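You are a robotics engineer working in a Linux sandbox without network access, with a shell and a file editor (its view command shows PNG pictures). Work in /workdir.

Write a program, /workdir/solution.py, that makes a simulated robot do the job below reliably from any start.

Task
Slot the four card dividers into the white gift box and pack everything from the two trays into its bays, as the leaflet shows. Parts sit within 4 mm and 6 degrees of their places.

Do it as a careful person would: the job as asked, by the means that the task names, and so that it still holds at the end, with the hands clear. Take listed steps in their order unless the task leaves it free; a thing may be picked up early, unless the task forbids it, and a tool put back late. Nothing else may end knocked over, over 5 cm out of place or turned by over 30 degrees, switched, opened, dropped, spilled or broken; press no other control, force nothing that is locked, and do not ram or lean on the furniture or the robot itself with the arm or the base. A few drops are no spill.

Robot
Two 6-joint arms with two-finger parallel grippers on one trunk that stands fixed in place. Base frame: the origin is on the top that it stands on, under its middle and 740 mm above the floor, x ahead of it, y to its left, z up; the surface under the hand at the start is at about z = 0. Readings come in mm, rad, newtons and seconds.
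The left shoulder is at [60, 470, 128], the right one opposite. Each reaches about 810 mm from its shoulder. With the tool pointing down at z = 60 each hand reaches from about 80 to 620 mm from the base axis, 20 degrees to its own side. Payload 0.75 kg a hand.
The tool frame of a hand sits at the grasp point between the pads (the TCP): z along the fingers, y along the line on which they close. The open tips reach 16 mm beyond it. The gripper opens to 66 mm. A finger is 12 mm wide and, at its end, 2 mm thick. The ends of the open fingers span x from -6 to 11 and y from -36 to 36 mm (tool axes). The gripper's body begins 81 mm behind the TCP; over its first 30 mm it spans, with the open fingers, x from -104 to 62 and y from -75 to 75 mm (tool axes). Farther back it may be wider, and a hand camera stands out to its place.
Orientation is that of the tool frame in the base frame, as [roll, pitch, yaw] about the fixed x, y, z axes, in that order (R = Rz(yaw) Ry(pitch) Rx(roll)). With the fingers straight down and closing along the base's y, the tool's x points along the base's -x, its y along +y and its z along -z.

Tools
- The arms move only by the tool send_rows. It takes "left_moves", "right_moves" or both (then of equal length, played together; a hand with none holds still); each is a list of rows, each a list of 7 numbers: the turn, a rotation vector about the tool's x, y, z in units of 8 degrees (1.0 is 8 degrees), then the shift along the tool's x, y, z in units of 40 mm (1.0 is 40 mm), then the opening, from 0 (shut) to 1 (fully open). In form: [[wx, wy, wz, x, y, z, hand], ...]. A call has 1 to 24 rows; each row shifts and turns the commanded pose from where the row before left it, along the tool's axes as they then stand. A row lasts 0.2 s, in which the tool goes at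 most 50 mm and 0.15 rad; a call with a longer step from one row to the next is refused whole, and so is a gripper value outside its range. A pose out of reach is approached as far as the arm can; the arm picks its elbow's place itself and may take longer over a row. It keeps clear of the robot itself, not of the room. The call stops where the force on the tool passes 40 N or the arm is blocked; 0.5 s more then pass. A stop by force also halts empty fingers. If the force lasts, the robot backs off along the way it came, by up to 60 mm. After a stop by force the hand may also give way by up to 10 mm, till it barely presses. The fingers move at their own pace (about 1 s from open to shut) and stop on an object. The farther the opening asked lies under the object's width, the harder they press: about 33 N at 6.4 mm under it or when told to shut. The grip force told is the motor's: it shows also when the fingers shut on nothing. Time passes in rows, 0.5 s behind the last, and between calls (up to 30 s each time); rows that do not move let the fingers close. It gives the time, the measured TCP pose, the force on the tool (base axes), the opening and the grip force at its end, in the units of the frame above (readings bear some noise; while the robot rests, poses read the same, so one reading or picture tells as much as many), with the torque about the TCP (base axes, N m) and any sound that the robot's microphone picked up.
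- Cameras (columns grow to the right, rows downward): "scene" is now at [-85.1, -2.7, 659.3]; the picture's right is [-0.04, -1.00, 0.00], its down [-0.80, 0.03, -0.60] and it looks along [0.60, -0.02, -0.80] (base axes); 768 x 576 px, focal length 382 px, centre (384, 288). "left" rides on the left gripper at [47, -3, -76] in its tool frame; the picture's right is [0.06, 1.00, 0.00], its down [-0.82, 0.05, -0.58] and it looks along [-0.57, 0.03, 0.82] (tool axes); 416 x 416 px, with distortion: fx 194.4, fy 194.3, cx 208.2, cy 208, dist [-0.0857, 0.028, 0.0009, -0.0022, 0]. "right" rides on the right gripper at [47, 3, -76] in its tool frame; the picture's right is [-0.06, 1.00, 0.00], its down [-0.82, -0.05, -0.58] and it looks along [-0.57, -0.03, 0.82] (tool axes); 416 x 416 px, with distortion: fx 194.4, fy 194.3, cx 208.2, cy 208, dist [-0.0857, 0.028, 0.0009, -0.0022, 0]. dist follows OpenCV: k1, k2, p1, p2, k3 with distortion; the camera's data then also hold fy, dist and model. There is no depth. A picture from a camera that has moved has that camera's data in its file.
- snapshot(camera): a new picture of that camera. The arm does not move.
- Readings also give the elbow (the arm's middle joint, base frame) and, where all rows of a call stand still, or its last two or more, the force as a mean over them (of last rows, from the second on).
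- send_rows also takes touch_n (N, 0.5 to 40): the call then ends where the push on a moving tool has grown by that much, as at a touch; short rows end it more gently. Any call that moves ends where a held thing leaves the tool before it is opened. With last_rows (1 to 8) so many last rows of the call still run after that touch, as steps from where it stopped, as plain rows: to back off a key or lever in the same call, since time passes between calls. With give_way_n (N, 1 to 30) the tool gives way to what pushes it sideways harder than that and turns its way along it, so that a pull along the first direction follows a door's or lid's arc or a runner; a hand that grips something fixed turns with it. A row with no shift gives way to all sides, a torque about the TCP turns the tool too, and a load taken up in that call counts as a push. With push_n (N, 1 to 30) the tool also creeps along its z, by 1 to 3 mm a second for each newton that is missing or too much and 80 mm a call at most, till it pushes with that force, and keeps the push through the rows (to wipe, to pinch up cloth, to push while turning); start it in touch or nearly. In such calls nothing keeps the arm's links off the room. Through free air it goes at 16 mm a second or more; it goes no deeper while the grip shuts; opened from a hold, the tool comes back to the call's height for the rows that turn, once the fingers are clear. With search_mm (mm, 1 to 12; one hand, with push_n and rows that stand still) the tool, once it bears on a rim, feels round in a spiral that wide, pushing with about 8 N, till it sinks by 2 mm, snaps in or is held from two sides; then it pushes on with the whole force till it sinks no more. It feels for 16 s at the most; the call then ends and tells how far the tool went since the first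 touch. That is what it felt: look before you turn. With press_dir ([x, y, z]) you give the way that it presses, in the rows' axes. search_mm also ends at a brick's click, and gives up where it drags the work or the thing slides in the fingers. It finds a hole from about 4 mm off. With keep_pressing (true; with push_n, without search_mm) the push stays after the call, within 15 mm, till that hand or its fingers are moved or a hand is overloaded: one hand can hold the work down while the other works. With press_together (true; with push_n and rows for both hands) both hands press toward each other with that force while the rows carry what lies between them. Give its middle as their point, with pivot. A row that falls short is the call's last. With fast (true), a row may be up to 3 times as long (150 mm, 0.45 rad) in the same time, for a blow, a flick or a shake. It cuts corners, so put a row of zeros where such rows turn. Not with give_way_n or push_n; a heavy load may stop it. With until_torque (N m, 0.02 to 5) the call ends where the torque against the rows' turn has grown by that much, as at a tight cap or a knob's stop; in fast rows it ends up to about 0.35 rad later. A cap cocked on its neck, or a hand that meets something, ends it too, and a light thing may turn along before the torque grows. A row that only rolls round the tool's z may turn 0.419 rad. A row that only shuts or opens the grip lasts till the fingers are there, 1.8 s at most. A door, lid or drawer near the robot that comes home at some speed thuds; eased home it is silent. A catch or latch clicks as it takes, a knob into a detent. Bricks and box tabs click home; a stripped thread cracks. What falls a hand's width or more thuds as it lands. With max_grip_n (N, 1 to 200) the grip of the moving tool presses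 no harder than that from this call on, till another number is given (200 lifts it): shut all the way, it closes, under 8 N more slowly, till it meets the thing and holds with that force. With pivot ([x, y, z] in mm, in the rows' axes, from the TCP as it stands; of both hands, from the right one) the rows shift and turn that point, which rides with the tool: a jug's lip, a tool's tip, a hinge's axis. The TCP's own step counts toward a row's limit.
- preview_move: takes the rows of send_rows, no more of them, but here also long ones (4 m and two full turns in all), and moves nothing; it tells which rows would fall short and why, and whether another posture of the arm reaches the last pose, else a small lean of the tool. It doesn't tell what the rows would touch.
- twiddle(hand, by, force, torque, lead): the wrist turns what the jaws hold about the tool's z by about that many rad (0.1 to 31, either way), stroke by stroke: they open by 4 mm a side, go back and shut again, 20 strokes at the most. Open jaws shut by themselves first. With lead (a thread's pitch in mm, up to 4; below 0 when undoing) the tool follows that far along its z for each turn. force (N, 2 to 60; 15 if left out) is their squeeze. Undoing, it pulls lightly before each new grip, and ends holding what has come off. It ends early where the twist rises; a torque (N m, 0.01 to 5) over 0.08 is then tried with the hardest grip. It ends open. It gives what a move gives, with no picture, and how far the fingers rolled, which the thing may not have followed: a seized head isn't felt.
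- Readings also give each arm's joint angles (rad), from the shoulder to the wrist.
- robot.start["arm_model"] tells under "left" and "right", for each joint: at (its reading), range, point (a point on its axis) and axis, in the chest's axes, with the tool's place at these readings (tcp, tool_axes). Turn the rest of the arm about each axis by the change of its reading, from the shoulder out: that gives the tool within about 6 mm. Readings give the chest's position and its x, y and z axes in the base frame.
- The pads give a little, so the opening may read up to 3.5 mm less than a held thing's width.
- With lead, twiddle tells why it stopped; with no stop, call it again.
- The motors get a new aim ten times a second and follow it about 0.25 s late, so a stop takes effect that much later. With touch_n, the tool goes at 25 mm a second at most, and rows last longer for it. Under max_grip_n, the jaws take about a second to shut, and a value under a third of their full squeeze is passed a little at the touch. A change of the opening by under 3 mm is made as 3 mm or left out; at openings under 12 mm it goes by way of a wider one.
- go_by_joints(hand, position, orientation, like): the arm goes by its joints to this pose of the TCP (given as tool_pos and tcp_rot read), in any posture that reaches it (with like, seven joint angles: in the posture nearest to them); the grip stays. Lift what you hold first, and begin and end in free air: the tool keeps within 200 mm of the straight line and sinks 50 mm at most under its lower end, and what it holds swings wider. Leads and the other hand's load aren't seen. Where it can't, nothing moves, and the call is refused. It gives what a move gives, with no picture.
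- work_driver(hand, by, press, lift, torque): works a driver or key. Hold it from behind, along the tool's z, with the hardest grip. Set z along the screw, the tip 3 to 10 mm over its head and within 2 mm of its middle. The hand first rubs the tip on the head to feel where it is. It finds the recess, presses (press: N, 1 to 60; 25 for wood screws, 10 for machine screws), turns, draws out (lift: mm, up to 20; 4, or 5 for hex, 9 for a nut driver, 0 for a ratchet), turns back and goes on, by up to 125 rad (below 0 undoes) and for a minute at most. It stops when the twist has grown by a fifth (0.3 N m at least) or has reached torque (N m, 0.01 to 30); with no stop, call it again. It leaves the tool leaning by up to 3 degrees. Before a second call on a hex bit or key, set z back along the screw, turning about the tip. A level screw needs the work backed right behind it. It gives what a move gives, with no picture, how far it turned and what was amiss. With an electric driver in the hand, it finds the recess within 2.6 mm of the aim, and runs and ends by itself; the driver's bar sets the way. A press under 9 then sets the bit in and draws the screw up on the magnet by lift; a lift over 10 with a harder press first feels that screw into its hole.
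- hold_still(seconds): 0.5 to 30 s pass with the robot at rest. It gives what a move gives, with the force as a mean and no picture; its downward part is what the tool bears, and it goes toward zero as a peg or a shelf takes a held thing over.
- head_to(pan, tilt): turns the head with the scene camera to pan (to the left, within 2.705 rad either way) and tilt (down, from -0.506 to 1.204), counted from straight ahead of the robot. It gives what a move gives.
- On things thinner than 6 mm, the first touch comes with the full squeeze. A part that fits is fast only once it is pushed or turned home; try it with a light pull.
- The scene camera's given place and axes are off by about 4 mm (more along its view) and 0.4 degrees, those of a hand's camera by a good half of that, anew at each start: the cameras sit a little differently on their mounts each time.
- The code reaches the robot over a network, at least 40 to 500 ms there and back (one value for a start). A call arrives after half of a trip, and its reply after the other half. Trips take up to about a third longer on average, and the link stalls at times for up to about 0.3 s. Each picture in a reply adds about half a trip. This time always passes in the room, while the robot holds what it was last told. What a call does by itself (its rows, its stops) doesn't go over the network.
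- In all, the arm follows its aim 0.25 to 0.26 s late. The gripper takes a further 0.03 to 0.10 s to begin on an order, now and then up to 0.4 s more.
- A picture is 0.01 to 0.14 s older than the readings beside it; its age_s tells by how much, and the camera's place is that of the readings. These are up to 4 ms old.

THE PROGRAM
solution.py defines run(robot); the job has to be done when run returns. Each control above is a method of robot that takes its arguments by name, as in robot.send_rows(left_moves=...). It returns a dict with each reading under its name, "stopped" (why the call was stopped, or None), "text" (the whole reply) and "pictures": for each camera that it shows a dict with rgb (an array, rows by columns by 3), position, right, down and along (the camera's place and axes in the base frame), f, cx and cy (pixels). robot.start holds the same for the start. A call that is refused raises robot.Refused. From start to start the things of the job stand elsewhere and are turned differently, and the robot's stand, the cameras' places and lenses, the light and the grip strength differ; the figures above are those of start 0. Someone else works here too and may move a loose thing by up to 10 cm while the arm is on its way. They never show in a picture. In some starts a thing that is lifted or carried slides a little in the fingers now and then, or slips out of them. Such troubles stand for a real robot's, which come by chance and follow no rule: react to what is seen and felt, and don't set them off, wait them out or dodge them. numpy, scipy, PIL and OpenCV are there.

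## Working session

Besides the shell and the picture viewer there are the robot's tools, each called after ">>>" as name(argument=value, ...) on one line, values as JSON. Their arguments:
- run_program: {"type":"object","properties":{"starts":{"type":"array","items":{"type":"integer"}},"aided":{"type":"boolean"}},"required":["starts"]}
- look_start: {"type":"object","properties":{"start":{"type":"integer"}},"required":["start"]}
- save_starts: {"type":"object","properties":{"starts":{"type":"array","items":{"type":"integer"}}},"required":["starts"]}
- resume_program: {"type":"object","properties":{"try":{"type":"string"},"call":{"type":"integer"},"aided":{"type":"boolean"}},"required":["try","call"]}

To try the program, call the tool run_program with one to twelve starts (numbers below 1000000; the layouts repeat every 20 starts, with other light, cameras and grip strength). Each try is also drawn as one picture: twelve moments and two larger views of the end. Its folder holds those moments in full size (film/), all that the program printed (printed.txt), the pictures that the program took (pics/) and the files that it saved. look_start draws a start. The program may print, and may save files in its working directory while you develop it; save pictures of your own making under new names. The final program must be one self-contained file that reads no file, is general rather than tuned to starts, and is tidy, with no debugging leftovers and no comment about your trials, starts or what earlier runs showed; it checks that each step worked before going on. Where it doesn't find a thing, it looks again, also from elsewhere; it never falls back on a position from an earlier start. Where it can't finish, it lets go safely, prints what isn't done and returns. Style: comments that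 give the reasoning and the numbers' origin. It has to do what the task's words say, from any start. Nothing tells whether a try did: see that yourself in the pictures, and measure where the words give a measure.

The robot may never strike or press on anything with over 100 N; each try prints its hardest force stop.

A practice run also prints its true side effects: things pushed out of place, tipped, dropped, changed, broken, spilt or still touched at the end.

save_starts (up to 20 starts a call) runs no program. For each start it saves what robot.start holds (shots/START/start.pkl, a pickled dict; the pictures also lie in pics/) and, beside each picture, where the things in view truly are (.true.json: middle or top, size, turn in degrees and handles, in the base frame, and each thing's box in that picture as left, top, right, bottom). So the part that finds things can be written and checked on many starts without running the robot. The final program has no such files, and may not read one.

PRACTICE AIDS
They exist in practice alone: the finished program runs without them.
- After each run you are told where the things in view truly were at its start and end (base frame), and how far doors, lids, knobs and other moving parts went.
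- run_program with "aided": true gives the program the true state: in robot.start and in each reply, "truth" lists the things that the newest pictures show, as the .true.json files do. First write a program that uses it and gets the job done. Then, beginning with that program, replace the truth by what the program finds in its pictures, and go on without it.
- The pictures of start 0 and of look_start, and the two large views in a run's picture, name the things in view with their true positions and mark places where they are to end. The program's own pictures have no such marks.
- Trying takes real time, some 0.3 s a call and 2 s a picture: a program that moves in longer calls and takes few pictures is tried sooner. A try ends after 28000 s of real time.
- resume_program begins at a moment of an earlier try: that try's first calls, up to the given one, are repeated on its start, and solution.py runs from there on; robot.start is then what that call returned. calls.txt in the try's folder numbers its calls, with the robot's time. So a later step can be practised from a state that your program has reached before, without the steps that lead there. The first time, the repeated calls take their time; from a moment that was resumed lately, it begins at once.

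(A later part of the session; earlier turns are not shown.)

```bash
cd /workdir && cat src/d_arm.py src/g_rig.py
```

```text
# ----------------------------------------------------------------------------
# The arms
# ----------------------------------------------------------------------------
OPEN = 66.0
TIP = 16.0                           # the fingertips lie this far beyond the TCP
DOWN = np.diag([-1.0, 1.0, -1.0, 1.0])  # the tool pointing down, closing along y
JOINTS = [0, 1, 3, 4, 5, 6]          # the third of the seven readings is no joint on this arm
STIFFNESS = np.array([80, 80, 80, 10, 10, 10])  # N m a rad, from the forces read against the joints' lag


def finger_shape(side, swell=0.0):
    """One finger, measured from its pad. It is a wedge: 10 mm wide and sharp at the tip."""
    def level(z, x0, x1, y0, y1):
        return [(x, side * y, z) for x in (x0 - swell, x1 + swell) for y in (y0 - swell / 2, y1 + swell)]
    tip, waist = level(TIP + swell, -1.3, 8.9, 0.5, 0.8), level(-25, -16, 16.8, 4.1, 19.9)
    return Shape([Solid(tip + waist),
                  Solid(waist + level(-38, -22, 27, 5, 25) + level(-57, -28, 27, 6, 26) + level(-78, -18, 18, 6, 26),
                        spacing=6)])


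def finger_bulk(side):
    """The room that a finger needs, measured by pushing it against an edge at several depths."""
    levels = ((TIP, -6, 10, 1.8), (-34, -20, 21, 19.5), (-57, -28, 27, 26), (-78, -18, 18, 26))
    return Shape([Solid([(x, side * y, z) for z, x0, x1, thick in levels for x in (x0, x1) for y in (0, thick)])])


FINGERS = {side: finger_shape(side) for side in (-1, 1)}
FINGER_BULKS = {side: finger_bulk(side) for side in (-1, 1)}
FINGER_BLINDS = {side: finger_shape(side, 1.2) for side in (-1, 1)}  # what they hide, with a margin
# The gripper's body, the wrist, and the housing that stands out on the side away from the camera.
PALM = Shape([block((-36, 36), (-77, 77), (-114, -76), spacing=8), block((-34, 34), (-34, 34), (-230, -114), spacing=8),
              block((-106, -30), (-30, 30), (-165, -81), spacing=8)])
LENS = Shape([block((30, 63), (-18, 18), (-92, -68), spacing=8)])
LINK = Shape([block((-45, 45), (-45, 45), (-30, 336), spacing=40)])  # the upper arm and the forearm, 306 and 300 mm


def hand_bodies(T, opening, fingers=FINGER_BULKS):
    return [(fingers[s], T @ pose(y=s * opening / 2)) for s in (-1, 1)] + [(PALM, T), (LENS, T)]


def link_between(a, b):
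    T = np.eye(4)
    T[:3, 2], T[:3, 3] = unit(b - a), a
    T[:3, 0] = unit(np.cross(T[:3, 2], (0.01, 0.01, 1)))
    T[:3, 1] = np.cross(T[:3, 2], T[:3, 0])
    return LINK, T


def glide(A, B, share):
    """A tool pose between two. Turning by yaw keeps the wrist off the end of its range."""
    a, b = (Rotation.from_matrix((T @ DOWN)[:3, :3]).as_euler('xyz', degrees=True) for T in (A, B))
    roll, pitch, yaw = a + share * (b - a)
    return pose(*(A[:3, 3] + share * (B[:3, 3] - A[:3, 3])), yaw, pitch, roll) @ DOWN


class Arm:
    """An arm's geometry, where it truly is, and how it trails its command.

    `error` is what the pictures have taught: the offsets of the six joint readings, then a step
    each for the arm's foot, for the camera's mount, and for what is left over near this posture.
    """

    def __init__(self, side, start, at):
        self.side, self.sign, self.at = side, 1 if side == 'left' else -1, at
        model, chest = start['arm_model'][side], np.array(start['chest position'], float)
        self.zero = np.array(model['at'])[JOINTS]
        self.limits = np.array(model['range'])[JOINTS]
        self.points = np.array(model['point'])[JOINTS] + chest
        self.axes = unit(np.array(model['axis'])[JOINTS])
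        self.tool = pose(*(model['tcp'] + chest))
        self.tool[:3, :3] = Rotation.from_matrix(np.array(model['tool_axes']).T).as_matrix()
        self.foot = pose(*self.points[0, :2])
        self.error = np.zeros(24)
        self.read(start)
        self.mount = inv(self.reading) @ View(start['pictures'][side]).T
        self.aim, self.opening = None, OPEN  # what was last commanded: joint angles (None: unknown) and mm
        # Friction: a joint trails its command by `sag`, plus or minus `stick` by the way it last went
        # (`heading`, -1 to 1). In rad, measured with small steps. The shoulder carries the arm's weight.
        self.sag = np.array([0, -22, -4.5, 0, -1.5, 0]) / 1000
        self.stick = np.array([2.5, 20, 7.5, 2.5, 3, 3]) / 1000
        self.heading = np.zeros(6)

    def read(self, reply):
        self.reading = pose(*reply[self.side + '_tool_pos'], *np.array(reply[self.side + '_tcp_rot'])[::-1] / DEG)
        # The pose is read more finely than the joints, so they are worked back from it.
        self.q = self.solve(self.reading, np.array(reply[self.side + '_joint angles'])[JOINTS])
        self.width, self.squeeze = reply[self.side + '_gripper_width'], reply[self.side + '_gripper_force']
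        self.pose = self.true(self.q)

    def chain(self, q):
        """The tool's pose, and a point on each joint's axis and its direction."""
        T, points, axes = np.eye(4), [], []
        for point, axis, angle in zip(self.points, self.axes, q - self.zero):
            points.append(apply(T, point))
            axes.append(T[:3, :3] @ axis)
            link = twist(np.r_[0, 0, 0, axis * angle])
            link[:3, 3] = point - link[:3, :3] @ point
            T = T @ link
        return T @ self.tool, np.array(points), np.array(axes)

    def jacobian(self, q):
        """The tool's pose and its step, in its own axes, for a turn of each joint."""
        T, points, axes = self.chain(q)
        return T, np.c_[np.cross(axes, T[:3, 3] - points) @ T[:3, :3], axes @ T[:3, :3]].T

    def solve(self, target, q):
        """The joint angles for a pose by the arm's model, from a guess; None if there are none."""
        for _ in range(25):
            T, J = self.jacobian(q)
            change = np.linalg.solve(J, step_of(inv(T) @ target))
            q = q + change * min(1, 0.4 / (np.abs(change).max() + 1e-12))
            if np.abs(change).max() < 2e-5:
                return q
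        return None

    def stand(self):
        return self.foot @ twist(self.error[6:12]) @ inv(self.foot)

    def true(self, q):
        return self.stand() @ self.chain(q + self.error[:6])[0] @ twist(self.error[18:])

    def camera(self):
        return self.pose @ self.mount @ twist(self.error[12:18])

    def nominal(self, T):
        return inv(self.stand()) @ T @ inv(twist(self.error[18:]))

    def wrist(self, T):
        """The way from the shoulder to the wrist, for a true pose."""
        return apply(self.nominal(T) @ inv(self.tool), self.points[4]) - self.points[1]

    def stretch(self, T):
        """The arm is straight at 606 mm."""
        return np.linalg.norm(self.wrist(T))

    def elbow_out(self, T):
        """How far the elbow swings out sideways beyond the shoulder, as it does when the arm folds."""
        x, y, z = self.wrist(T)
        rise = np.arctan2(z, np.hypot(x, y)) + np.arccos(min(1.0, self.stretch(T) / 606))
        return 306 * np.cos(rise) * self.sign * y / np.hypot(x, y)

    def has_room(self, T):
        """Whether elbow and wrist stay off the trunk, and off the wall that stands 180 mm beside the shoulder."""
        x, y, z = self.wrist(T)
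        return self.elbow_out(T) < 70 and x > -30 and self.sign * y < 80 and z > 0

    def joints_for(self, T, guess=None, margin=0.05):
        """The joint readings at which the tool is truly at a pose; None if it can't get there."""
        if self.stretch(T) > 596:
            return None
        q = self.solve(self.nominal(T), (self.q if guess is None else guess) + self.error[:6])
        if q is None:
            return None
        q = q - self.error[:6]
        return q if ((q > self.limits[:, 0] + margin) & (q < self.limits[:, 1] - margin)).all() else None

    def bodies(self, fingers=FINGER_BULKS):
        points = apply(self.stand(), self.chain(self.q + self.error[:6])[1])
        return (hand_bodies(self.pose, self.width, fingers)
                + [link_between(points[1], points[2]), link_between(points[2], points[4])])

    def aims_along(self, waypoints, pace):
        """Joint commands, one a row, that lead through true poses in spite of the friction."""
        aims, q, here = [], self.q, self.pose
        for there in waypoints:
            distance, angle = apart(here, there)
            count = int(np.ceil(max(distance / pace, angle / (pace / 5.5), 1e-6)))
            # Longer stretches start and end gently.
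            shares = np.arange(1, count + 1) / count if count < 3 else np.r_[np.arange(count) + 0.5, count] / count
            for share in shares:
                goal = self.joints_for(glide(here, there, share), q)
                if goal is None:
                    raise Trouble('the %s arm cannot reach %s' % (self.side, there[:3, 3].round()))
                # A joint that has only a little way to go gets only a part of its friction made up for.
                turn = np.clip((goal - q) / (0.002, 0.002, 0.003, 0.004, 0.004, 0.004), -1, 1)
                self.heading += np.abs(turn) * (np.sign(turn) - self.heading)
                aims.append(goal + self.sag + self.stick * self.heading)
                q = goal
            here = there
        return aims

    def lead_for(self, force):
        """By how much the commands must lead the joints for the fingertips to exert a force in N."""
        T, points, axes = self.chain(self.q)
        return np.cross(axes, apply(T, (0, 0, TIP)) - points) @ force / 1000 / STIFFNESS

    def rows_for(self, aims):
        """Each command as a step from the one before, split where it is too long for one row."""
        rows = []
        for aim in aims:
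            A, B = self.chain(self.aim)[0], self.chain(aim)[0]
            distance, angle = apart(A, B)
            count = int(np.ceil(max(distance / 49, angle / 8.4, 1e-6)))
            poses = [between(A, B, k / count) for k in range(count + 1)]
            rows += [step_of(inv(a) @ b) for a, b in zip(poses, poses[1:])]
            self.aim = aim
        return [[*(step[3:] / (8 * DEG)), *(step[:3] / 40)] for step in rows]

    def learn_lag(self):
        """After a free move, take in a part of the lag that was not foreseen; much of it is chance."""
        news = np.clip(self.aim - self.q - self.sag - self.stick * self.heading, -0.012, 0.012)
        share = np.array([0, 0.5, 0, 0, 0, 0]) * np.abs(self.heading)
        self.sag += 0.4 * (1 - share) * news
        self.stick += 0.4 * share * news * np.sign(self.heading)


# ----------------------------------------------------------------------------
# Moving and looking
# ----------------------------------------------------------------------------
FINGERTIPS = np.array([(x, y, TIP) for x in (-6, 9) for y in (-15, 15)], float)
CLEAR = 118.0  # the height at which things travel: 30 mm over the bottles, the tallest things here
PRESS = 3.0    # N: several times the weight of what is dragged, and far too little to dent a carton


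def within_reach(arm, T):
    """A pose, drawn in toward the shoulder as far as needed, or moved off it: a wall stands beside the elbow."""
    inward = unit(np.r_[arm.points[1, :2] - T[:2, 3], 0])
    while arm.stretch(T) > 588 and np.linalg.norm(arm.points[1, :2] - T[:2, 3]) > 100:
        T = shifted(T, 3 * inward)
    while arm.elbow_out(T) > 50:
        T = shifted(T, -3 * inward)
    return T


class Rig:
    def __init__(self, robot):
        self.robot, self.world = robot, World(robot.start)
        self.arms = self.world.arms

    def other(self, arm):
        return self.arms[arm is self.arms[0]]

    def held(self, arm):
        return next((thing for thing in self.world.things if thing.holder is arm), None)

    def call(self, control, **arguments):
        try:
            reply = getattr(self.robot, control)(**arguments)
        except self.robot.Refused as refusal:
            raise Trouble('%s was refused: %s' % (control, refusal))
        for arm in self.arms:
            before = arm.pose
            arm.read(reply)
            self.world.moved(arm, before)
        return reply

    def anchor(self, arm):
        """Rows go on from the last command, which a stop leaves unknown. This gives a known one."""
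        aim = arm.solve(raised(arm.reading, 5), arm.q) + arm.sag
        T = arm.chain(aim)[0]
        self.call('go_by_joints', hand=arm.side, position=T[:3, 3].tolist(),
                  orientation=Rotation.from_matrix(T[:3, :3]).as_euler('xyz').tolist(),
                  like=np.insert(arm.q, 2, 0).tolist())
        arm.aim, arm.heading = aim, np.zeros(6)

    def send(self, arm, waypoints, pace=40.0, force=(0, 0, 0), **options):
        """Through true poses, at a pace in mm a row. Two still rows at the end let the joints come to rest."""
        if arm.aim is None:
            self.anchor(arm)
        aims = [aim + arm.lead_for(force) for aim in arm.aims_along(waypoints, pace)]
        rows = [[*map(float, row), arm.opening / OPEN] for row in arm.rows_for(aims) + [[0] * 6] * 2]
        last, arm.aim = arm.aim, None
        for first in range(0, len(rows), 24):
            reply = self.call('send_rows', **{arm.side + '_moves': rows[first:first + 24]}, **options)
            if reply['stopped']:
                raise Trouble('the %s arm was stopped: %s' % (arm.side, reply['stopped']))
        arm.aim = last

    def move(self, arm, waypoints, pace=40.0):
        self.send(arm, waypoints, pace)
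        arm.learn_lag()

    def creep(self, arm, T, step=6.0):
        """Go down to a pose in short steps, correcting on the way. Tells how far above it the hand stays.

        Corrections that ride on a steady descent hold the line to about 0.4 mm. The hand is soft, so
        it meets things with a few newtons only; two steps in a row that fall well short show that.
        """
        poor = 0
        for _ in range(int(abs(arm.pose[2, 3] - T[2, 3]) / step) + 5):
            left = arm.pose[2, 3] - T[2, 3]
            height = left * (1 - 1 / np.ceil(left / step - 0.2)) if left > step else 0.0
            self.move(arm, [raised(T, height)], pace=step / 2.5)
            short = arm.pose[2, 3] - T[2, 3] - height
            poor = poor + 1 if short > (left - height) * 0.6 else 0
            if poor == 2 or (height == 0 and short < 1.0):
                break
        return arm.pose[2, 3] - T[2, 3]

    def drag(self, arm, shift):
        """Press the fingertips on what lies under them and draw them along. Tells how far they went.

        The pull grows by what the soft arm gives over the way that is left, so it can't overshoot.
        """
        force = np.array([0, 0, -PRESS])
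        self.send(arm, [raised(arm.pose, -1)], force=force)
        first = arm.pose
        for _ in range(14):
            went = (apply(arm.pose, (0, 0, TIP)) - apply(first, (0, 0, TIP))) * (1, 1, 0)
            if (shift - went) @ unit(shift) < 0.3 or np.linalg.norm(force[:2]) > PRESS:
                break
            self.send(arm, [shifted(first, shift)], 1.5, force)
            force += 0.14 * unit(shift - went) * max(1.5, np.linalg.norm(shift - went))
        self.send(arm, [arm.pose], force=(0, 0, -PRESS))
        return went

    def fingers(self, arm, opening, force=None):
        arm.opening = min(opening, OPEN)
        self.send(arm, [], **({} if force is None else {'max_grip_n': force}))

    def extremes(self, arm):
        """The fingertips and the corners of what they hold, in the tool's axes."""
        thing = self.held(arm)
        return FINGERTIPS if thing is None else np.r_[FINGERTIPS, apply(thing.local, thing.shape.corners)]

    def above(self, arm, T, height):
        """A pose, raised if need be till the hand and its load are all above a height."""
        return within_reach(arm, raised(T, max(0.0, height - apply(T, self.extremes(arm))[:, 2].min())))

    def travel(self, arm, T):
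        """Up, across at a clear height, and down to a pose."""
        A, B = (self.above(arm, X, CLEAR) for X in (arm.pose, T))
        way = [glide(A, B, share) for share in (0.25, 0.5, 0.75)]
        self.move(arm, [A, *(within_reach(arm, X) for X in way if arm.elbow_out(X) > 55), B, T])

    def park(self, arm):
        """Beside its tray, where the hand hides nothing from the scene camera."""
        T = pose(300, arm.sign * 500, 230) @ DOWN
        if apart(arm.pose, T)[0] > 30:
            self.travel(arm, T)

    def picture(self, arm):
        name = 'scene' if arm is None else arm.side
        return self.robot.snapshot(camera=name)['pictures'][name]

    def look(self, arm):
        return self.world.look(self.picture(arm), arm)

    def follow(self, arms, thing, doubt=None, guesses=()):
        """Look from some hands. Pick up a thing's trail if it has shifted within a doubt, or what is under it has."""
        world, pictures = self.world, [self.picture(arm) for arm in arms]
        views, ground = world.look_together(pictures, arms), world.ground(thing.middle)
        if ground and world.support(ground, 100) < 0.45:
            if world.chase(views, ground, resting(ground.shape, ground.pose, 12, 3)):
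                views = world.look_together(pictures, arms)
            if world.support(ground, 100) < 0.28:
                raise Trouble('the %s is not where it was' % ground.kind)
        if doubt is not None and world.chase(views, thing, doubt, guesses):
            world.look_together(pictures, arms)
```

```bash
cd /workdir && for s in 20 25 22 23; do echo "--- $s"; awk '/CHECKPOINT 4$/,/CHECKPOINT 6$/' runs/027_start$s/log.txt | grep -E "==|TROUBLE|SEEK|RECOV|route|PLACED|EASED|STOPPED|CHECKP|opened" | sed -E 's/ +/ /g' | cut -c1-170; done
```

```text
--- 20
[347 538s] CHECKPOINT 4
[347 538s] route 16.8 s [125. 0. 0. 0. 0. 0.]
[348 561s] == take tube right [ 417.7 -224.7 17. ] grip [-24. 0. 23.5] [-0.2 -0.3 2.9] w 23.5
[370 593s] opened TRUE [-240. 80.3 13.7] yaw -13 tilt 2 est [-238. 80.6 13.5]
[374 599s] PLACED tube 0.92/106 [-1. -0. -0. -0. 0.1 -0. ]
[374 599s] route 12.3 s [ 34.8 106.4 4. 0. 0. 0. ]
[375 616s] == take tube left [123.2 -0. 13.8] grip [-24. 0. 23.5] [-0. 0.1 -0. ] w 23.5
[405 661s] opened TRUE [ 30.7 106.8 17.9] yaw 0 tilt 2 est [ 33.3 106.2 61.1]
[410 667s] PLACED tube 0.70/100 [-2.3 0.1 -0. -0. -0.1 -0.5]
[410 667s] CHECKPOINT 5
[410 667s] route 0.8 s [34.8 57.8 4. 0. 0. 0. ]
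[411 672s] == take tube right [ 421.6 -288.3 17.3] grip [-30.5 0. 22.1] [ -0.5 -24.3 3.1] w 23.5
[447 729s] TROUBLE the right arm cannot reach [373. 36. 78.]
[462 757s] opened TRUE [-242.4 78.6 13.5] yaw -13 tilt 2 est [-240.3 77.6 12.8]
[466 762s] PLACED tube 0.90/106 [-1. -0.6 -0. -0. 0. -0. ]
[466 762s] route 0.6 s [34.8 57.8 4. 0. 0. 0. ]
[467 768s] == take tube left [123.3 -0.6 13.8] grip [-26.2 0. 23.3] [-0. -8. -0.] w 23.5
[476 783s] TROUBLE the fingers met something above the tube
[482 795s] route 0.6 s [34.8 57.8 4. 0. 0. 0. ]
[482 795s] == take tube left [122.9 -0.9 13.9] grip [-26.2 0. 23.3] [ 0. -8.2 -0.1] w 23.5
[494 815s] TROUBLE the fingers met something above the tube
[500 826s] route 0.6 s [34.8 57.8 4. 0. 0. 0. ]
[500 826s] == take tube left [122.9 -1. 14. ] grip [-26.2 0. 23.3] [ 0.2 -8.3 -0.1] w 23.5
[511 846s] TROUBLE the fingers met something above the tube
[517 857s] route 0.5 s [34.8 57.8 4. 0. 0. 0. ]
[517 857s] == take tube left [122.9 -1.2 14. ] grip [-26.2 0. 23.3] [ 0.3 -8.3 -0.1] w 23.5
[530 879s] TROUBLE the fingers met something above the tube
[536 890s] route 0.6 s [34.8 57.8 4. 0. 0. 0. ]
[536 890s] == take tube left [123. -1.1 14. ] grip [-26.2 0. 23.3] [ 0.3 -8.3 -0.1] w 23.5
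[548 910s] TROUBLE the fingers met something above the tube
[554 922s] route 0.5 s [34.8 57.8 4. 0. 0. 0. ]
[554 922s] == take tube left [122.9 -1.1 14.1] grip [-26.2 0. 23.3] [ 0.4 -8.3 -0.2] w 23.5
[567 944s] TROUBLE the fingers met something above the tube
[573 956s] route 0.6 s [34.8 57.8 4. 0. 0. 0. ]
[573 956s] == take tube left [122.9 -1.2 14.1] grip [-26.2 0. 23.3] [ 0.5 -8.3 -0.2] w 23.5
[583 974s] TROUBLE the fingers met something above the tube
[589 986s] route 0.6 s [34.8 57.8 4. 0. 0. 0. ]
[589 986s] == take tube left [122.9 -1.3 14.1] grip [-26.2 0. 23.3] [ 0.5 -8.3 -0.2] w 23.5
[601 1007s] TROUBLE the fingers met something above the tube
[607 1019s] route 0.6 s [34.8 57.8 4. 0. 0. 0. ]
[607 1019s] == take tube left [123. -1.2 14.1] grip [-26.2 0. 23.3] [ 0.5 -8.3 -0.2] w 23.5
[620 1041s] TROUBLE the fingers met something above the tube
[626 1053s] route 0.5 s [34.8 57.8 4. 0. 0. 0. ]
[626 1053s] == take tube left [122.9 -1.2 14.1] grip [-26.2 0. 23.3] [ 0.5 -8.4 -0.2] w 23.5
[637 1073s] TROUBLE the fingers met something above the tube
[643 1085s] route 0.6 s [34.8 57.8 4. 0. 0. 0. ]
[643 1085s] == take tube left [122.8 -1.2 14.1] grip [-26.2 0. 23.3] [ 0.4 -8.3 -0.2] w 23.5
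[662 1121s] TROUBLE the left arm cannot reach [377. 38. 163.]
[670 1132s] TROUBLE the left arm cannot reach [ 97. -0. 180.]
--- 25
[334 568s] CHECKPOINT 4
[334 568s] route 18.1 s [125. 0. 0. 0. 0. 0.]
[335 592s] == take tube right [ 422.8 -236.2 17.4] grip [-24. 0. 23.5] [ 0.1 -0.3 -3.3] w 23.5
[358 629s] opened TRUE [-203.7 43.3 13.3] yaw 0 tilt 2 est [-201.7 42.5 11.4]
[362 635s] PLACED tube 0.92/110 [-1.2 -0.1 0. 0. -0. -0.1]
[362 635s] route 13.6 s [ 34.8 106.4 4. 0. 0. 0. ]
[363 654s] == take tube left [123. -0.1 13.9] grip [-24. 0. 23.5] [ 0. -0. -0.1] w 23.5
[392 702s] opened TRUE [ 31.9 106.5 17.9] yaw 0 tilt 2 est [ 34.1 106.1 58.9]
[397 708s] PLACED tube 0.66/114 [-1.9 -0.2 -0.1 -0. -0.1 0.3]
[397 708s] CHECKPOINT 5
[397 708s] route 1.0 s [34.8 57.8 4. 0. 0. 0. ]
[398 714s] == take tube right [ 420.7 -299.8 17.4] grip [-28.4 0. 22.9] [ 0. -15.9 -3.4] w 23.5
[444 792s] TROUBLE the right arm cannot reach [344. 15. 90.]
[480 860s] TROUBLE the tube does not go into its place
[517 929s] TROUBLE the tube does not go into its place
[552 996s] TROUBLE the tube does not go into its place
[586 1061s] TROUBLE the tube does not go into its place
[616 1121s] TROUBLE the tube does not go into its place
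[636 1162s] TROUBLE the tube does not go into its place
[666 1226s] TROUBLE the tube does not go into its place
--- 22
[330 525s] CHECKPOINT 4
[330 525s] route 15.6 s [125. 0. 0. 0. 0. 0.]
[331 546s] == take tube right [ 428.4 -268.7 16.7] grip [-24. 0. 23.5] [-0.3 -0. -0.7] w 23.5
[353 580s] opened TRUE [-197.6 38.7 13.3] yaw 0 tilt 2 est [-197.2 38.6 13.1]
[357 585s] PLACED tube 0.89/110 [-0.2 -0.2 0. -0. 0.1 -0.1]
[357 585s] route 11.6 s [ 34.8 106.4 4. 0. 0. 0. ]
[358 602s] == take tube left [124.1 -0.2 13.9] grip [-24. 0. 23.5] [-0. 0.1 -0.1] w 23.5
[395 663s] opened TRUE [ 33.9 101.7 18. ] yaw 4 tilt 2 est [ 40.4 106.7 55.4]
[400 668s] PLACED tube 0.39/119 [-0.1 -3.2 -0.2 -0.1 0.4 1.6]
[400 668s] == ease tube [ 1.4 -1.7 -0.2 -0.1 0.4 1.6]
[423 713s] EASED tube 0.64/105 [-1.5 -5.1 2.6 -0.8 0.2 5.4]
[423 713s] == ease tube [-1.5 -5.1 2.6 -0.8 0.2 5.4]
[446 757s] EASED tube 0.64/101 [-0.1 -4.9 2.2 -0.6 0.1 5.6]
[446 757s] == ease tube [-0.1 -4.9 2.2 -0.6 0.1 5.6]
[468 800s] EASED tube 0.74/99 [ 0.1 -5. 1.9 0. 0.1 5.4]
[468 800s] == ease tube [ 0.1 -5. 1.9 0. 0.1 5.4]
[490 843s] EASED tube 0.68/117 [ 0.3 -5.1 2. -0.8 -0.1 5.9]
[490 843s] == ease tube [ 0.3 -5.1 2. -0.8 -0.1 5.9]
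[512 886s] EASED tube 0.70/115 [ 0.5 -5.2 1.7 -0.8 -0.1 6. ]
[512 886s] == ease tube [ 0.5 -5.2 1.7 -0.8 -0.1 6. ]
[535 930s] EASED tube 0.71/107 [ 1.2 -5.1 1.2 0.3 -0.3 5.8]
[535 930s] == ease tube [ 1.2 -5.1 1.2 0.3 -0.3 5.8]
[556 970s] EASED tube 0.71/115 [ 0.9 -5.4 1.8 -0.8 -0.3 5.9]
[556 970s] == ease tube [ 0.9 -5.4 1.8 -0.8 -0.3 5.9]
[578 1014s] EASED tube 0.28/124 [ 0.5 3.7 1.6 -0.7 -0.5 6.6]
[578 1014s] CHECKPOINT 5
[578 1014s] route 0.9 s [34.8 57.8 4. 0. 0. 0. ]
[579 1020s] == take tube right [ 427.8 -333.2 17.3] grip [-30.5 0. 22.1] [ -0.4 -24. -0.9] w 23.5
[619 1079s] opened TRUE [34.2 59. 19.3] yaw 0 tilt 21 est [39.5 57.1 27.4]
[624 1085s] PLACED tube 0.51/123 [ 0. -4.4 0.1 -0.1 -0.1 -4.9]
[624 1085s] == ease tube [ 1.5 -4.4 0.1 -0.1 -0.1 -4.9]
[648 1132s] EASED tube 0.76/133 [-3.6 -0.4 0.2 -0.1 -0.2 1.6]
[648 1132s] == ease tube [-3.6 -0.4 0.2 -0.1 -0.2 1.6]
[670 1174s] EASED tube 0.66/102 [-1.4 0.4 0.3 -0.1 -0.6 0.8]
[670 1174s] CHECKPOINT 6
--- 23
[344 602s] CHECKPOINT 4
[344 602s] route 20.3 s [ 34.8 106.4 4. 0. 0. 0. ]
[345 628s] == take tube right [ 426.3 -271.8 17.4] grip [-28.4 0. 22.9] [ -0.2 -16.1 -0.4] w 23.5
[382 688s] opened TRUE [ 30.6 101.5 17.6] yaw 3 tilt 2 est [ 34.3 106.5 59.5]
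[387 694s] PLACED tube 0.33/94 [-1.8 -0. -0.2 0. 0.3 0. ]
[387 694s] CHECKPOINT 5
[387 694s] route 0.5 s [34.8 57.8 4. 0. 0. 0. ]
[388 701s] == take tube right [ 425.6 -335.3 17.7] grip [-26.2 0. 23.3] [-0.3 -8.3 -0.3] w 23.5
[426 766s] opened TRUE [34.5 61.8 18.8] yaw -2 tilt 19 est [37.7 57.6 29.1]
[431 772s] PLACED tube 0.60/109 [ 0.4 2.9 0.3 -0. 0.3 -2.9]
[431 772s] == ease tube [ 1.9 2.9 0.3 -0. 0.3 -2.9]
[454 820s] EASED tube 0.71/106 [ 0.4 -3.2 0.2 -0.1 0.1 2.6]
[454 820s] == ease tube [ 0.4 -3.2 0.2 -0.1 0.1 2.6]
[476 865s] EASED tube 0.70/116 [-0.1 -4.5 -1. -2.7 -0.7 1. ]
[476 865s] == ease tube [-0.1 -4.5 -1. -2.7 -0.7 1. ]
[503 920s] EASED tube 0.62/147 [-0.2 -0.4 -1. -2.3 -0.5 1.8]
[503 920s] CHECKPOINT 6
```

```bash
cd /workdir && cat src/i_plan.py src/j_skills.py
```

```text
# ----------------------------------------------------------------------------
# Choosing a hand and a grip
# ----------------------------------------------------------------------------
class Grip:
    """One way to hold a thing: the tool's pose on it, its width there, the squeeze in N, and a cost."""

    def __init__(self, tool, width, force, cost):
        self.tool, self.width, self.force, self.cost = tool, width, force, cost


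def grips(spots, width, force, yaws=(0, 180), cost=0):
    """Grips from above with the fingertips at any of some spots, the best first. Leaning adds reach."""
    return [Grip(pose(*spot, yaw, pitch) @ DOWN @ pose(z=-TIP), width, force, cost + rank + abs(pitch) / 12)
            for (rank, spot), yaw, pitch in itertools.product(enumerate(spots), yaws, (0, -8, -16, -24, 8, 16))]


def turning_grips(shape, force):
    """Grips for standing a toppled thing up: across each side that fits the hand, from all round."""
    size, options = shape.high - shape.low, []
    for across, pitch, yaw in itertools.product((pose(), pose(yaw=90), pose(roll=90)), range(0, 360, 15), (0, 180)):
        T = across @ pose(pitch=pitch) @ pose(yaw=yaw)
        tool = shifted(T, shape.middle + 0.2 * size * T[:3, 2]) @ DOWN @ pose(z=10 - TIP)
        options.append(Grip(tool, size @ np.abs(T[:3, 1]), force, 3))
    return [grip for grip in options if grip.width < OPEN - 1]


# The tips go only as deep as a safe hold needs, because the bays leave them little room. Cartons
# and soft things get a light squeeze; the thin dividers feel the full one at the first touch anyway.
CARTON_GRIPS = grips([(0, 0, 9), (-12, 0, 9), (0, 0, 11), (-30, 0, 9), (30, 0, 9)], 27, 8)
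GRIPS = {
    'short divider': grips([(0, 0, 20), (-12, 0, 20)], 3, 200),
    'long divider': grips([(0, 0, 20), (0, 14, 20), (0, 56, 20)], 3, 200, (90, -90)),
    'tube': grips([(-24, 0, 7.5), (-24, 0, 9.5)], 23.5, 10),
    'charger': grips([(0, 0, 16), (-12, 0, 16), (12, 0, 16)], 33, 15),
    'insert': grips([(0, 0, 16)], 3, 15),  # by the web between its holes: it is too wide for the hand
    'dental kit': CARTON_GRIPS, 'comb': CARTON_GRIPS, 'cotton buds': CARTON_GRIPS,
    'cable': grips([(0, 0, 6), (0, 0, 9)], 38, 10),
    'tea': grips([(0, 0, 21)], 38, 8) + grips([(0, 0, 21)], 54, 8, (90, -90), 6),
    'towel': grips([(0, 0, 8), (-12, 0, 8), (0, 0, 10), (-26, 0, 8), (26, 0, 8)], 41, 8),
    'battery': grips([(0, 0, 50), (-15, 0, 50), (15, 0, 50)], 28, 30),
    'bottle': grips([(0, 0, 68)], 20, 25, range(0, 360, 30)),
}
TURNING_GRIPS = {kind: turning_grips(SHAPES[kind], force)
                 for kind, force in (('battery', 33), ('bottle', 25), ('charger', 15), ('insert', 8), ('tea', 8))}
LET_GO = 4.0  # the fingers open this much wider than a thing to let go of it
AJAR = 4.0    # the opening for pressing on a thing's top
SNUG = ('short divider', 'long divider', 'insert', 'bottle')  # these have about 1 mm of play in their places
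TALL = ('battery',)                                           # and this would topple if drawn by its top
DRIFTS = {'tube': (-1.5, 0), 'charger': (-1.3, 0), 'battery': (0, 0.8)}  # how far these move as they drop, measured


def levelled(thing):
    """A thing's pose without a slight tilt, which the pads will take out."""
    T = thing.pose
    return T if tilt_of(T) > 7 else pose(*thing.middle, yaw_of(T)) @ inv(pose(*thing.shape.middle))


def room(world, thing, T, opening):
    """The gap between a hand at a pose and all but the thing that it handles."""
    hand = hand_bodies(T, opening)
    return gap(hand, world.bodies(thing), min(6.0, *(lowest(*body) for body in hand)))


def reaches(arm, T, rise, spare=1.0):
    """Whether a hand gets to a pose and to one above it, its wrist unwound. Plans keep some reach spare."""
    def easy(X):
        q = arm.joints_for(X, margin=0.1 + 0.1 * spare) if arm.stretch(X) < 591 - 7 * spare and arm.has_room(X) else None
        return q is not None and abs(q[3]) < 1.5 and q[4] > 0.25  # a nearly straight wrist would whirl round

    return abs(yaw_of(T @ DOWN)) < 120 - 5 * spare and easy(raised(T, rise)) and easy(T)


def strain(arm, T):
    """A small cost for a far turned wrist and a far stretched arm."""
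    return abs(yaw_of(T @ DOWN)) / 200 + max(0, arm.stretch(T) - 540) / 40


def release_height(world, thing, T, opening, most):
    """How far above a pose the hand has to stay for its fingers to be clear; None if over `most`."""
    def clear(height):
        return room(world, thing, raised(T, height), opening) > 1.0

    low, high = 0.0, most
    if not clear(high):
        return None
    if clear(low):
        return low
    while high - low > 1:
        middle = (low + high) / 2
        low, high = (low, middle) if clear(middle) else (middle, high)
    return high


def clearance(world, thing, T, most):
    """The gap around a thing on its way down to a pose, up to a limit."""
    return gap([(thing.shape, raised(T, height)) for height in (4, 12, 24, 36)], world.bodies(thing), most)


def neighbours(world, thing, T):
    """The loose things in the box that lie next to or under a thing at a pose."""
    return [other for other in world.known(thing) if other.holder is world.box and other.kind not in SNUG
            and gap([(thing.shape, T)], [other.body], 6) < 6]


def centred(world, thing, place):
    """Where to let go for a place: up to 2 mm off it, in the middle of the room that ribs and neighbours leave."""
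    place = Place(place.holder, place.local @ pose(*-np.array(DRIFTS.get(thing.kind, (0, 0)))))
    # Of a tube, only the corners of the thin crimp come near the ribs.
    for axis in np.eye(3)[int(thing.kind == 'tube'):2] if thing.kind not in SNUG else ():
        options = [(abs(way), Place(place.holder, place.local @ pose(*way * axis))) for way in np.arange(-2, 2.1, 0.5)]
        others = [other.body for other in world.known(thing) if axis[1] or other.kind in ('box', 'long divider')]
        place = max(options, key=lambda item: gap([(thing.shape, raised(item[1].pose, 4))], others, 1.5) - item[0] / 4)[1]
    return place


def tippings(thing):
    """A thing's poses when tipped up about an edge of its underside, the slightest first, with a cost."""
    shape, options = thing.shape, []
    # Half of the angle at which the thing would topple, and no more than the slope of a finger's back.
    most = np.minimum((25, 20), np.arctan2(shape.high[:2], shape.middle[2]) / DEG / 2) * (thing.kind not in SNUG + TALL)
    for roll, pitch in itertools.product(range(-20, 21, 4), range(-25, 26, 5)):
        if abs(pitch) <= most[0] and abs(roll) <= most[1] and min(abs(roll), abs(pitch)) <= 5:
            X = about((np.sign(pitch) * shape.high[0], -np.sign(roll) * shape.high[1]), pose(pitch=pitch, roll=roll))
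            X = shifted(X, (0, -apply(X, shape.middle)[1], 0))  # a long edge slides as the thing sinks, its middle falls straight
            options.append(((apply(X, shape.middle)[2] - shape.middle[2]) / 2 + (abs(roll) + abs(pitch)) / 8, X))
    return sorted(options, key=lambda item: item[0])


def landing(world, arm, thing, grip, T, limit, spare=1.0):
    """The pose, relative to its place T, in which a thing is best let go, and a cost.

    The fingers are wedges, too thick for the gaps beside most things. Leaning away from a wall
    makes room for them, and a thing that already rests on one edge sinks flat without wandering.
    The cost is the free fall that remains, in mm, and a little for the tipping.
    """
    best = limit, None
    least = clearance(world, thing, T, 2.2) - 0.2  # tipping must not bring a thing closer to the walls on its way in
    for cost, X in tippings(thing):
        # A thing that falls while tipped lands on a corner, so there the fall counts for more.
        tool, weight = T @ X @ grip.tool, 1 + cost / 15
        if cost > best[0] - 1:
            break
        height = release_height(world, thing, tool, grip.width + LET_GO, (best[0] - cost) / weight)
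        if height is not None and reaches(arm, raised(tool, height), RIM + 8 - height, spare) and (
                tilt_of(X) < 1 or clearance(world, thing, raised(T @ X, height), 2.2) > least):
            best = cost + weight * height, inv(T) @ raised(T @ X, height)
    return best


def best_grip(world, thing, start, goal, limit):
    """The cheapest way to take a thing from one pose to another: (cost, arm, grip); the limit and None if none."""
    best = limit, None, None
    for grip, arm in itertools.product(sorted(GRIPS[thing.kind], key=lambda grip: grip.cost), world.arms):
        ends = start @ grip.tool, goal @ grip.tool
        total = grip.cost + sum(strain(arm, T) for T in ends)
        if (total < best[0] - 0.3 and reaches(arm, ends[0], 50) and reaches(arm, ends[1], RIM + 8)
                and room(world, thing, ends[0], grip.width + 6) > 1):
            fall, release = landing(world, arm, thing, grip, goal, min(55, 4 * (best[0] - total)))
            if release is not None:
                best = total + fall / 4, arm, grip
    return best


def pressing(world, thing, place):
    """Where to put the shut fingertips on a thing to draw it to a place: the arm, and its pose on the thing.

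    A thing that is turned is drawn by the end that is farther off, else by its middle.
    """
    def off(spot):
        return (apply(place.pose, spot) - apply(thing.pose, spot))[:2]

    middle = thing.shape.middle
    ends = [middle + (s * 0.65 * thing.shape.high[0], 0, 0) for s in (-1, 1)]
    end = max(ends, key=lambda spot: np.linalg.norm(off(spot)))
    for spot in [end, middle] if np.linalg.norm(off(end) - off(middle)) > 1.0 else [middle]:
        over = apply(thing.pose, spot) + (0, 0, 100)
        depth, owner = cast([thing.body], over, np.array([[0, 0, -1.0]]))[:2]
        for pitch, arm in itertools.product((0, -10, -20), sorted(world.arms, key=lambda arm: -arm.sign * over[1])):
            T = pose(*over[:2], over[2] - depth[0], yaw_of(place.pose), pitch) @ DOWN @ pose(-4, 0, -TIP)
            if owner[0] == 0 and reaches(arm, T, 70, 0) and room(world, thing, T, AJAR) > 1:
                return arm, inv(thing.pose) @ T
    return None, None


def stopovers(world, thing, stances=(UP,), yaws=(0, 90)):
    """Where one hand can leave a thing for the other: a divider in a free slot, the rest on the table."""
    if thing.kind.endswith('divider'):
        places = [Place(world.box, pose(0, y, FLOOR)) for y in SLOTS_Y if thing.kind == 'short divider']
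    else:
        places = [Place(None, laid(world, thing.shape, pose(x, y, 0, yaw), up))
                  for x, y, up, yaw in itertools.product((125, 95), (0, 90, -90), stances, yaws)]
    return [place for place in places if max(apart(place.pose, thing.pose)) > 15
            and gap([(thing.shape, raised(place.pose, 1))], world.bodies(thing), 30) > (0.3 if place.holder else 20)]


def handholds(world, thing, T, spare):
    """The arms and grips that can hold a thing at a pose with some room to spare, each with a cost for leaning."""
    found = {}
    for grip in GRIPS[thing.kind] + TURNING_GRIPS.get(thing.kind, []):
        tool = T @ grip.tool
        lean = tilt_of(tool @ DOWN)
        if lean < 65 and abs(tool[2, 1]) < 0.7 and room(world, thing, tool, min(OPEN, grip.width + 6) + spare) > 1:
            found.update({(arm, grip): grip.cost + (lean / 30) ** 2 for arm in world.arms if reaches(arm, tool, 90)})
    return found


def righting(world, thing):
    """The first leg of the shortest way, by stopovers, that leaves a thing upright and square; None if there is none.

    Taken with the hand leaning one way and put down with it leaning the other, a thing turns over by a quarter.
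    """
    places = stopovers(world, thing, [UP] + TOPPLED.get(thing.kind, []), range(0, 360, 45))

    @functools.lru_cache(None)
    def holds_at(place):
        return handholds(world, thing, levelled(thing), 0) if place is thing else handholds(world, thing, place.pose, 12)

    @functools.lru_cache(None)
    def leg(start, more):
        for place in places if holds_at(start) else ():
            if more or (tilt_of(place.pose) if thing.shape.is_round else apart(pose(), place.local)[1]) < 1:
                costs = {way: cost + holds_at(place)[way] for way, cost in holds_at(start).items() if way in holds_at(place)}
                if costs and (not more or leg(place, more - 1)):
                    return (*min(costs, key=costs.get), place)
        return None

    return leg(thing, 0) or leg(thing, 1) or leg(thing, 2) or leg(thing, 3)


def route(world, thing, goal):
    """The next leg of a thing's way to a place: the arm, the grip and the leg's end; None if there is no way."""
    (cost, arm, grip), stop = best_grip(world, thing, levelled(thing), goal.pose, 30), goal
    # A stopover is worth its while if it saves about 14 mm of free fall.
    for place in stopovers(world, thing) if cost > 7 else ():
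        first = best_grip(world, thing, levelled(thing), place.pose, cost - 3.5)
        second = first[1] and best_grip(world, thing, place.pose, goal.pose, cost - 3.5 - first[0])
        if second and second[1]:
            cost, arm, grip, stop = 3 + first[0] + second[0], first[1], first[2], place
    if arm is not None:
        return arm, grip, stop
    onward = any(best_grip(world, thing, place.pose, goal.pose, 25)[1] for place in stopovers(world, thing))
    return righting(world, thing) if onward else None


def clearing(world, thing):
    """The nearest place to which a hemmed-in thing can be drawn, to lie flat where a hand gets at it; or None."""
    def play(T):
        return gap([(thing.shape, raised(T, 2))], world.bodies(thing), 0)

    # The soft arm lets a wall guide the thing along, so the way may cut into one a little.
    ways, least = apply(pose(yaw=yaw_of(world.box.pose)), np.c_[ring(1, 1, 36), np.zeros(36)]), play(thing.pose) - 4
    for distance in range(15, 200, 15):
        ways = [way for way in ways if play(shifted(thing.pose, distance * way)) > least]
        for T in sorted((shifted(thing.pose, distance * way) for way in ways), key=play, reverse=True):
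            flat = laid(world, thing.shape, T, stance(thing, T))
            if apply(T, thing.shape.corners)[:, 0].max() < LEAFLET and play(flat) > -2 and handholds(world, thing, flat, 10):
                return Place(None, T)
    return None


# ----------------------------------------------------------------------------
# Taking and putting
# ----------------------------------------------------------------------------
def holds(arm, thing):
    """The pads give a little, so the opening reads somewhat less than the thing's width."""
    return max(thing.grip.width - 6, 0.6) < arm.width < thing.grip.width + 4


def check_hold(arm, thing):
    if not holds(arm, thing):
        raise Trouble('the %s is not in the hand' % thing.kind)


def seat_in_hand(world, arm, thing, grip):
    """The pads centre a thing and turn it parallel to them; along them it stays as it lay."""
    world.hand_over(thing, arm)
    world.loosen(thing.at, seen_from(thing.local, np.eye(4), spread((0.3, 3, 0.3), (2, 0.3, 3))))
    squared = [1, 3, 5]
    noise = spread(0.3, (0.35, 0, 0.3 if thing.kind.endswith('divider') else 0.7))[squared][:, squared]
    world.learn((adjoint(thing.local) @ world.block(thing.at))[squared], -step_of(thing.local @ grip.tool)[squared], noise)


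def take(rig, arm, thing, grip):
    """Come down on a thing in stages, making sure at each that it is still there, and lift it."""
    world, planned = rig.world, thing.pose
    slotted = thing.kind in SNUG and thing.rides_on(world.box) and lowest(*thing.body) < FLOOR + 10

    def tool(height=0.0):
        return raised(levelled(thing) @ grip.tool, height)

    def check(least):
        if slotted:
            return rig.follow([arm], thing)
        world.loosen(thing.at, resting(thing.shape, thing.pose, 0.7, 0.5, 0.1, 0.7))
        rig.follow([arm], thing, resting(thing.shape, thing.pose, 8, 6, 1, 1))
        if apart(thing.pose, planned)[0] > 6:
            world.hand_over(thing, None)  # it stays where it was seen, even if its tray has moved too
            raise Trouble('the %s has moved' % thing.kind)
        if world.support(thing) < least:
            thing.lost = True
            raise Trouble('the %s is not where it was' % thing.kind)

    rig.travel(arm, tool(next((height for height in (50, 70) if room(world, thing, tool(height), OPEN + 10) >= 6), 90)))
    check(0.28)
    # The insert's holes leave the fingers less room than is seen from outside.
    extras = (10,) if thing.kind == 'insert' else (24, 18, 12)
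    extra = next((extra for extra in extras if room(world, thing, tool(), min(OPEN, grip.width + extra)) > 2), 6)
    rig.fingers(arm, grip.width + extra)
    rig.creep(arm, rig.above(arm, tool(), apply(thing.pose, thing.shape.corners)[:, 2].max() + 6), 20)
    check(0.25)
    if rig.creep(arm, tool(), 8) > 2.5:
        raise Trouble('the fingers met something above the %s' % thing.kind)
    check(0.15)
    thing.grip = grip
    rig.fingers(arm, 0, grip.force)
    check_hold(arm, thing)
    seat_in_hand(world, arm, thing, grip)
    start = arm.pose
    rig.move(arm, [raised(start, 15)], pace=4)
    rig.move(arm, [raised(start, 50)], pace=15)
    check_hold(arm, thing)


def watch_point(rig, arm, T, thing, target):
    """The pose from which the free hand sees most of a thing at a target pose, while the other hand is at T."""
    world, free = rig.world, rig.other(arm)
    working = hand_bodies(T, arm.width) + hand_bodies(raised(T, 60), arm.width)
    bodies = [(thing.shape, target)] + world.bodies(thing) + working[:4]
    view, best = View(rig.robot.start['pictures'][free.side]), (0, None)
    for yaw, pitch in itertools.product((30, 60, 90), (-25, -45)):
        for distance in range(220, 460, 30):
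            X = viewpoint(free, apply(target, thing.shape.middle), -free.sign * yaw, pitch, distance)
            hand = hand_bodies(X, OPEN)
            if reaches(free, X, 0) and apply(X, FINGERTIPS)[:, 2].min() > 105 and gap(hand, working, 30) >= 30:
                view.T = X @ free.mount
                best = max(best, (len(Outline(view, bodies + hand, [0]).uv), X), key=lambda item: item[0])
                break
    return best[1]


def watchers(rig, arm, T, thing, target):
    """One camera can't tell depth, so the free hand comes to watch from the side. Gives the hands that look."""
    X = watch_point(rig, arm, T, thing, target)
    if X is None:
        return [arm]
    rig.travel(rig.other(arm), X)
    return [rig.other(arm), arm]


def draw_out(rig, arm):
    """Lift the fingers slowly out from between things, and open them when they are clear."""
    start = arm.pose
    rig.move(arm, [raised(start, 20)], pace=5)
    rig.move(arm, [rig.above(arm, raised(start, 45), RIM + 35)], pace=20)
    rig.fingers(arm, OPEN)


# The stops on the way down into the box: the height of the thing's underside, and the sideways miss
# that is allowed there. A strict stop lies just above each edge that a thing could catch on (the rim
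# at 62, ribs and dividers at 40, the insert at 34, the notches at 22), and a mere check 8 mm below it.
ANY = 99.0
SNUG_STOPS = [(68, 2.0), (57, ANY), (52, ANY), (43.5, 0.8), (32, ANY)]
STOPS = {'short divider': SNUG_STOPS, 'long divider': SNUG_STOPS + [(25.5, 1.2), (14, ANY)], 'insert': SNUG_STOPS,
         'bottle': [(72, 2.0), (50, ANY), (37.5, 0.8), (26, ANY)]}
LOOSE_STOPS = [(72, 2.0), (44, 1.5)]
# A divider is only 2 mm shorter than the box is wide. Turned a little, it passes the rim with 7 mm to
# spare, and the walls centre it as it is turned back. The insert passes the rim 3 mm off the wall.
ENTRIES = {'short divider': [pose(yaw=15), pose(yaw=-15)], 'long divider': [pose(yaw=12), pose(yaw=-12)],
           'insert': [pose(y=3)]}


class Delivery:
    """Lowering the held thing to a place and letting go of it."""

    def __init__(self, rig, arm, place):
        self.rig, self.world, self.arm, self.place = rig, rig.world, arm, place
        self.thing, self.cameras = rig.held(arm), [arm]
        self.snug = self.thing.kind in SNUG and place.holder is not None
        self.entry = min(ENTRIES.get(self.thing.kind, [pose()]), key=self.effort) if self.snug else pose()
        self.plan()

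    def effort(self, entry):
        T = raised(self.place.pose @ entry, RIM) @ inv(self.thing.local)
        return not reaches(self.arm, T, 8), strain(self.arm, T)

    def plan(self):
        """Choose the pose in which to let go, for the thing as it now sits in the fingers."""
        thing = self.thing
        self.seat = thing.local
        grip = Grip(inv(self.seat), thing.grip.width, thing.grip.force, 0)
        self.release = landing(self.world, self.arm, thing, grip, self.place.pose, 75, spare=0)[1]
        if self.release is None:
            raise Trouble('there is no room for the %s' % thing.kind)

    def bottom(self):
        return lowest(self.thing.shape, self.place.pose @ self.release)

    def aim(self, height):
        """The tool's pose for a height of the thing's underside."""
        T = self.place.pose @ between(pose(), self.entry, np.clip((height - 52) / 5, 0, 1))
        if self.snug and self.thing.kind == 'bottle' and height > 20:
            # A bottle enters its hole wherever the insert stands, and then draws that along to its place.
            holes = [self.world.of_kind('insert')[0].pose @ pose(y=y) for y in HOLES]
            T = min(holes, key=lambda hole: apart(hole, self.place.pose)[0])
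        return raised(T @ self.release, height - self.bottom()) @ inv(self.thing.local)

    def slide_since(self, seat):
        corners = self.thing.shape.corners
        return np.linalg.norm(apply(self.thing.local, corners) - apply(seat, corners), axis=1).max()

    def inspect(self):
        """Look at the thing and its place. The box is light and may have been nudged."""
        world, thing = self.world, self.thing
        check_hold(self.arm, thing)
        world.loosen(thing.at, in_fingers(thing, 0.1, 0.1))
        world.loosen(world.box.at, spread((0.5, 0.5, 0), (0, 0, 0.2)))
        self.rig.follow(self.cameras, thing, in_fingers(thing, 5, 6))

    def miss(self, height):
        """The largest sideways offset of the thing's corners from where they should be."""
        corners = apply(self.thing.local, self.thing.shape.corners)
        return np.abs((apply(self.arm.pose, corners) - apply(self.aim(height), corners)) @ self.place.pose[:3, :2]).max()

    def approach(self):
        """Bring the thing over its place, and see whether it has slid in the fingers on the way."""
        rig, arm = self.rig, self.arm
        rig.travel(arm, within_reach(arm, self.aim(98 if self.place.holder else self.bottom() + 30)))
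        if self.place.holder:
            T = self.aim(max(40, self.bottom()))
            self.cameras = watchers(rig, arm, T, self.thing, T @ self.thing.local)
        self.world.loosen(self.thing.at, in_fingers(self.thing, 0.6, 0.4))
        self.inspect()
        if self.slide_since(self.seat) > 2:
            self.plan()

    def lower(self):
        """Go from stop to stop. After a miss, rise a little and come down again; after a catch, go back."""
        stops = STOPS.get(self.thing.kind, LOOSE_STOPS) if self.place.holder else [(self.bottom() + 14, ANY)]
        last = (self.bottom() + 0.5, 1.2 if self.place.holder and not self.thing.kind.endswith('divider') else ANY)
        stops = [stop for stop in stops if stop[0] > last[0] + 6] + [last]
        at, misses, catches = 0, 0, 0
        while catches < (5 if self.snug else 3) and misses < 8:
            (height, play), seat = stops[at], self.thing.local
            self.rig.creep(self.arm, self.aim(height), 5 if self.snug else 8)
            self.inspect()
            if self.thing.middle[2] - apply(self.aim(height) @ self.thing.local, self.thing.shape.middle)[2] > 2.5 or (
                    self.slide_since(seat) > 4):
                at, catches = max(0, at - 1), catches + 1
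            elif self.miss(height) > play * (1 + misses / 4):
                misses += 1
            elif at + 1 < len(stops):
                at, misses = at + 1, 0
                continue
            else:
                return
            self.rig.move(self.arm, [within_reach(self.arm, self.aim(stops[at][0] + 8.5))], pace=4)
        raise Trouble('the %s does not go into its place' % self.thing.kind)

    def let_go(self):
        """Open a little, draw the fingers out, and see where the thing has come to rest."""
        rig, world, arm, thing = self.rig, self.world, self.arm, self.thing
        rig.fingers(arm, thing.grip.width + LET_GO + (10 if self.place.holder is None else 2 * (thing.grip.width < 10)))
        doubt = resting(thing.shape, self.place.pose, *((0.5, 0.3, 0.2, 0.2) if self.snug else (2, 2, 0.3, 0.4)))
        stuck = [thing.pose, between(thing.pose, self.place.pose, 0.4)] if apart(thing.pose, self.place.pose)[0] > 6 else []
        world.put(thing, self.place.holder, self.place.local, doubt)
        draw_out(rig, arm)
        for other in neighbours(world, thing, thing.pose):
            world.loosen(other.at, resting(other.shape, other.pose, 1, 0.7))
        rig.follow(self.cameras, thing, resting(thing.shape, thing.pose, 5, 5, 4, 7), stuck)

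    def run(self):
        self.approach()
        self.lower()
        self.let_go()


def ease(rig, thing, place):
    """Draw a thing toward a place close by, with the fingertips on its top. Tells whether a hand got there."""
    world = rig.world
    arm, tool = pressing(world, thing, place)
    if arm is None:
        return False
    rig.park(rig.other(arm))
    rig.travel(arm, rig.above(arm, thing.pose @ tool, RIM + 30))
    cameras = watchers(rig, arm, thing.pose @ tool, thing, thing.pose)
    world.loosen(thing.at, resting(thing.shape, thing.pose, 0.7, 0.5))
    rig.follow(cameras, thing)
    rig.fingers(arm, AJAR)
    rig.creep(arm, raised(thing.pose @ tool, 1), 8)
    spot = apply(tool, (0, 0, TIP))
    went = rig.drag(arm, (apply(place.pose, spot) - apply(thing.pose, spot)) * (1, 1, 0))
    draw_out(rig, arm)
    # The fingertips may have slid, or the thing may have turned about its other end.
    T = shifted(thing.pose, went - 0.6 * unit(went))
    world.stand(thing, T, resting(thing.shape, T, 1.5, 1.5, 0.3, 0.4))
    world.loosen(world.box.at, spread((1, 1, 0), (0, 0, 0.4)))
    rig.follow(cameras, thing, resting(thing.shape, T, 4, 4, 3, 5), [place.pose])
    return True


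def deliver(rig, thing, places):
    """Put the held thing down at the first of some places that has room for it as it sits in the hand."""
    for place in places:
        try:
            delivery = Delivery(rig, thing.holder, place)
        except Trouble:
            continue
        return delivery.run()
    raise Trouble('there is no room to put the %s down' % thing.kind)


def carry(rig, thing, goal):
    """One leg of a thing's way to its goal. Tells whether there is a way."""
    if thing.holder not in rig.arms:
        leg = route(rig.world, thing, goal)
        if leg is None:
            return False
        arm, grip, goal = leg
        rig.park(rig.other(arm))
        take(rig, arm, thing, grip)
    deliver(rig, thing, [goal] + stopovers(rig.world, thing))
    return True


def set_aside(rig, thing):
    """After a trouble, a fresh grip is the safest. Only a divider can't stand on the table for one."""
    if thing.holder in rig.arms and not thing.kind.endswith('divider'):
        deliver(rig, thing, stopovers(rig.world, thing))


def withdraw(rig):
    """After a trouble: note what has slipped from the fingers, and lift both hands clear."""
    for arm in rig.arms:
        thing = rig.held(arm)
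        if thing is not None and not holds(arm, thing):
            rig.world.hand_over(thing, None)
            thing.lost, thing = True, None
        if thing is None and 0.6 < arm.width < OPEN - 2:
            rig.fingers(arm, max(arm.opening, arm.width + LET_GO))
        rig.move(arm, [rig.above(arm, arm.pose, CLEAR)], pace=10)
        if thing is None and arm.opening < OPEN:
            rig.fingers(arm, OPEN)
```

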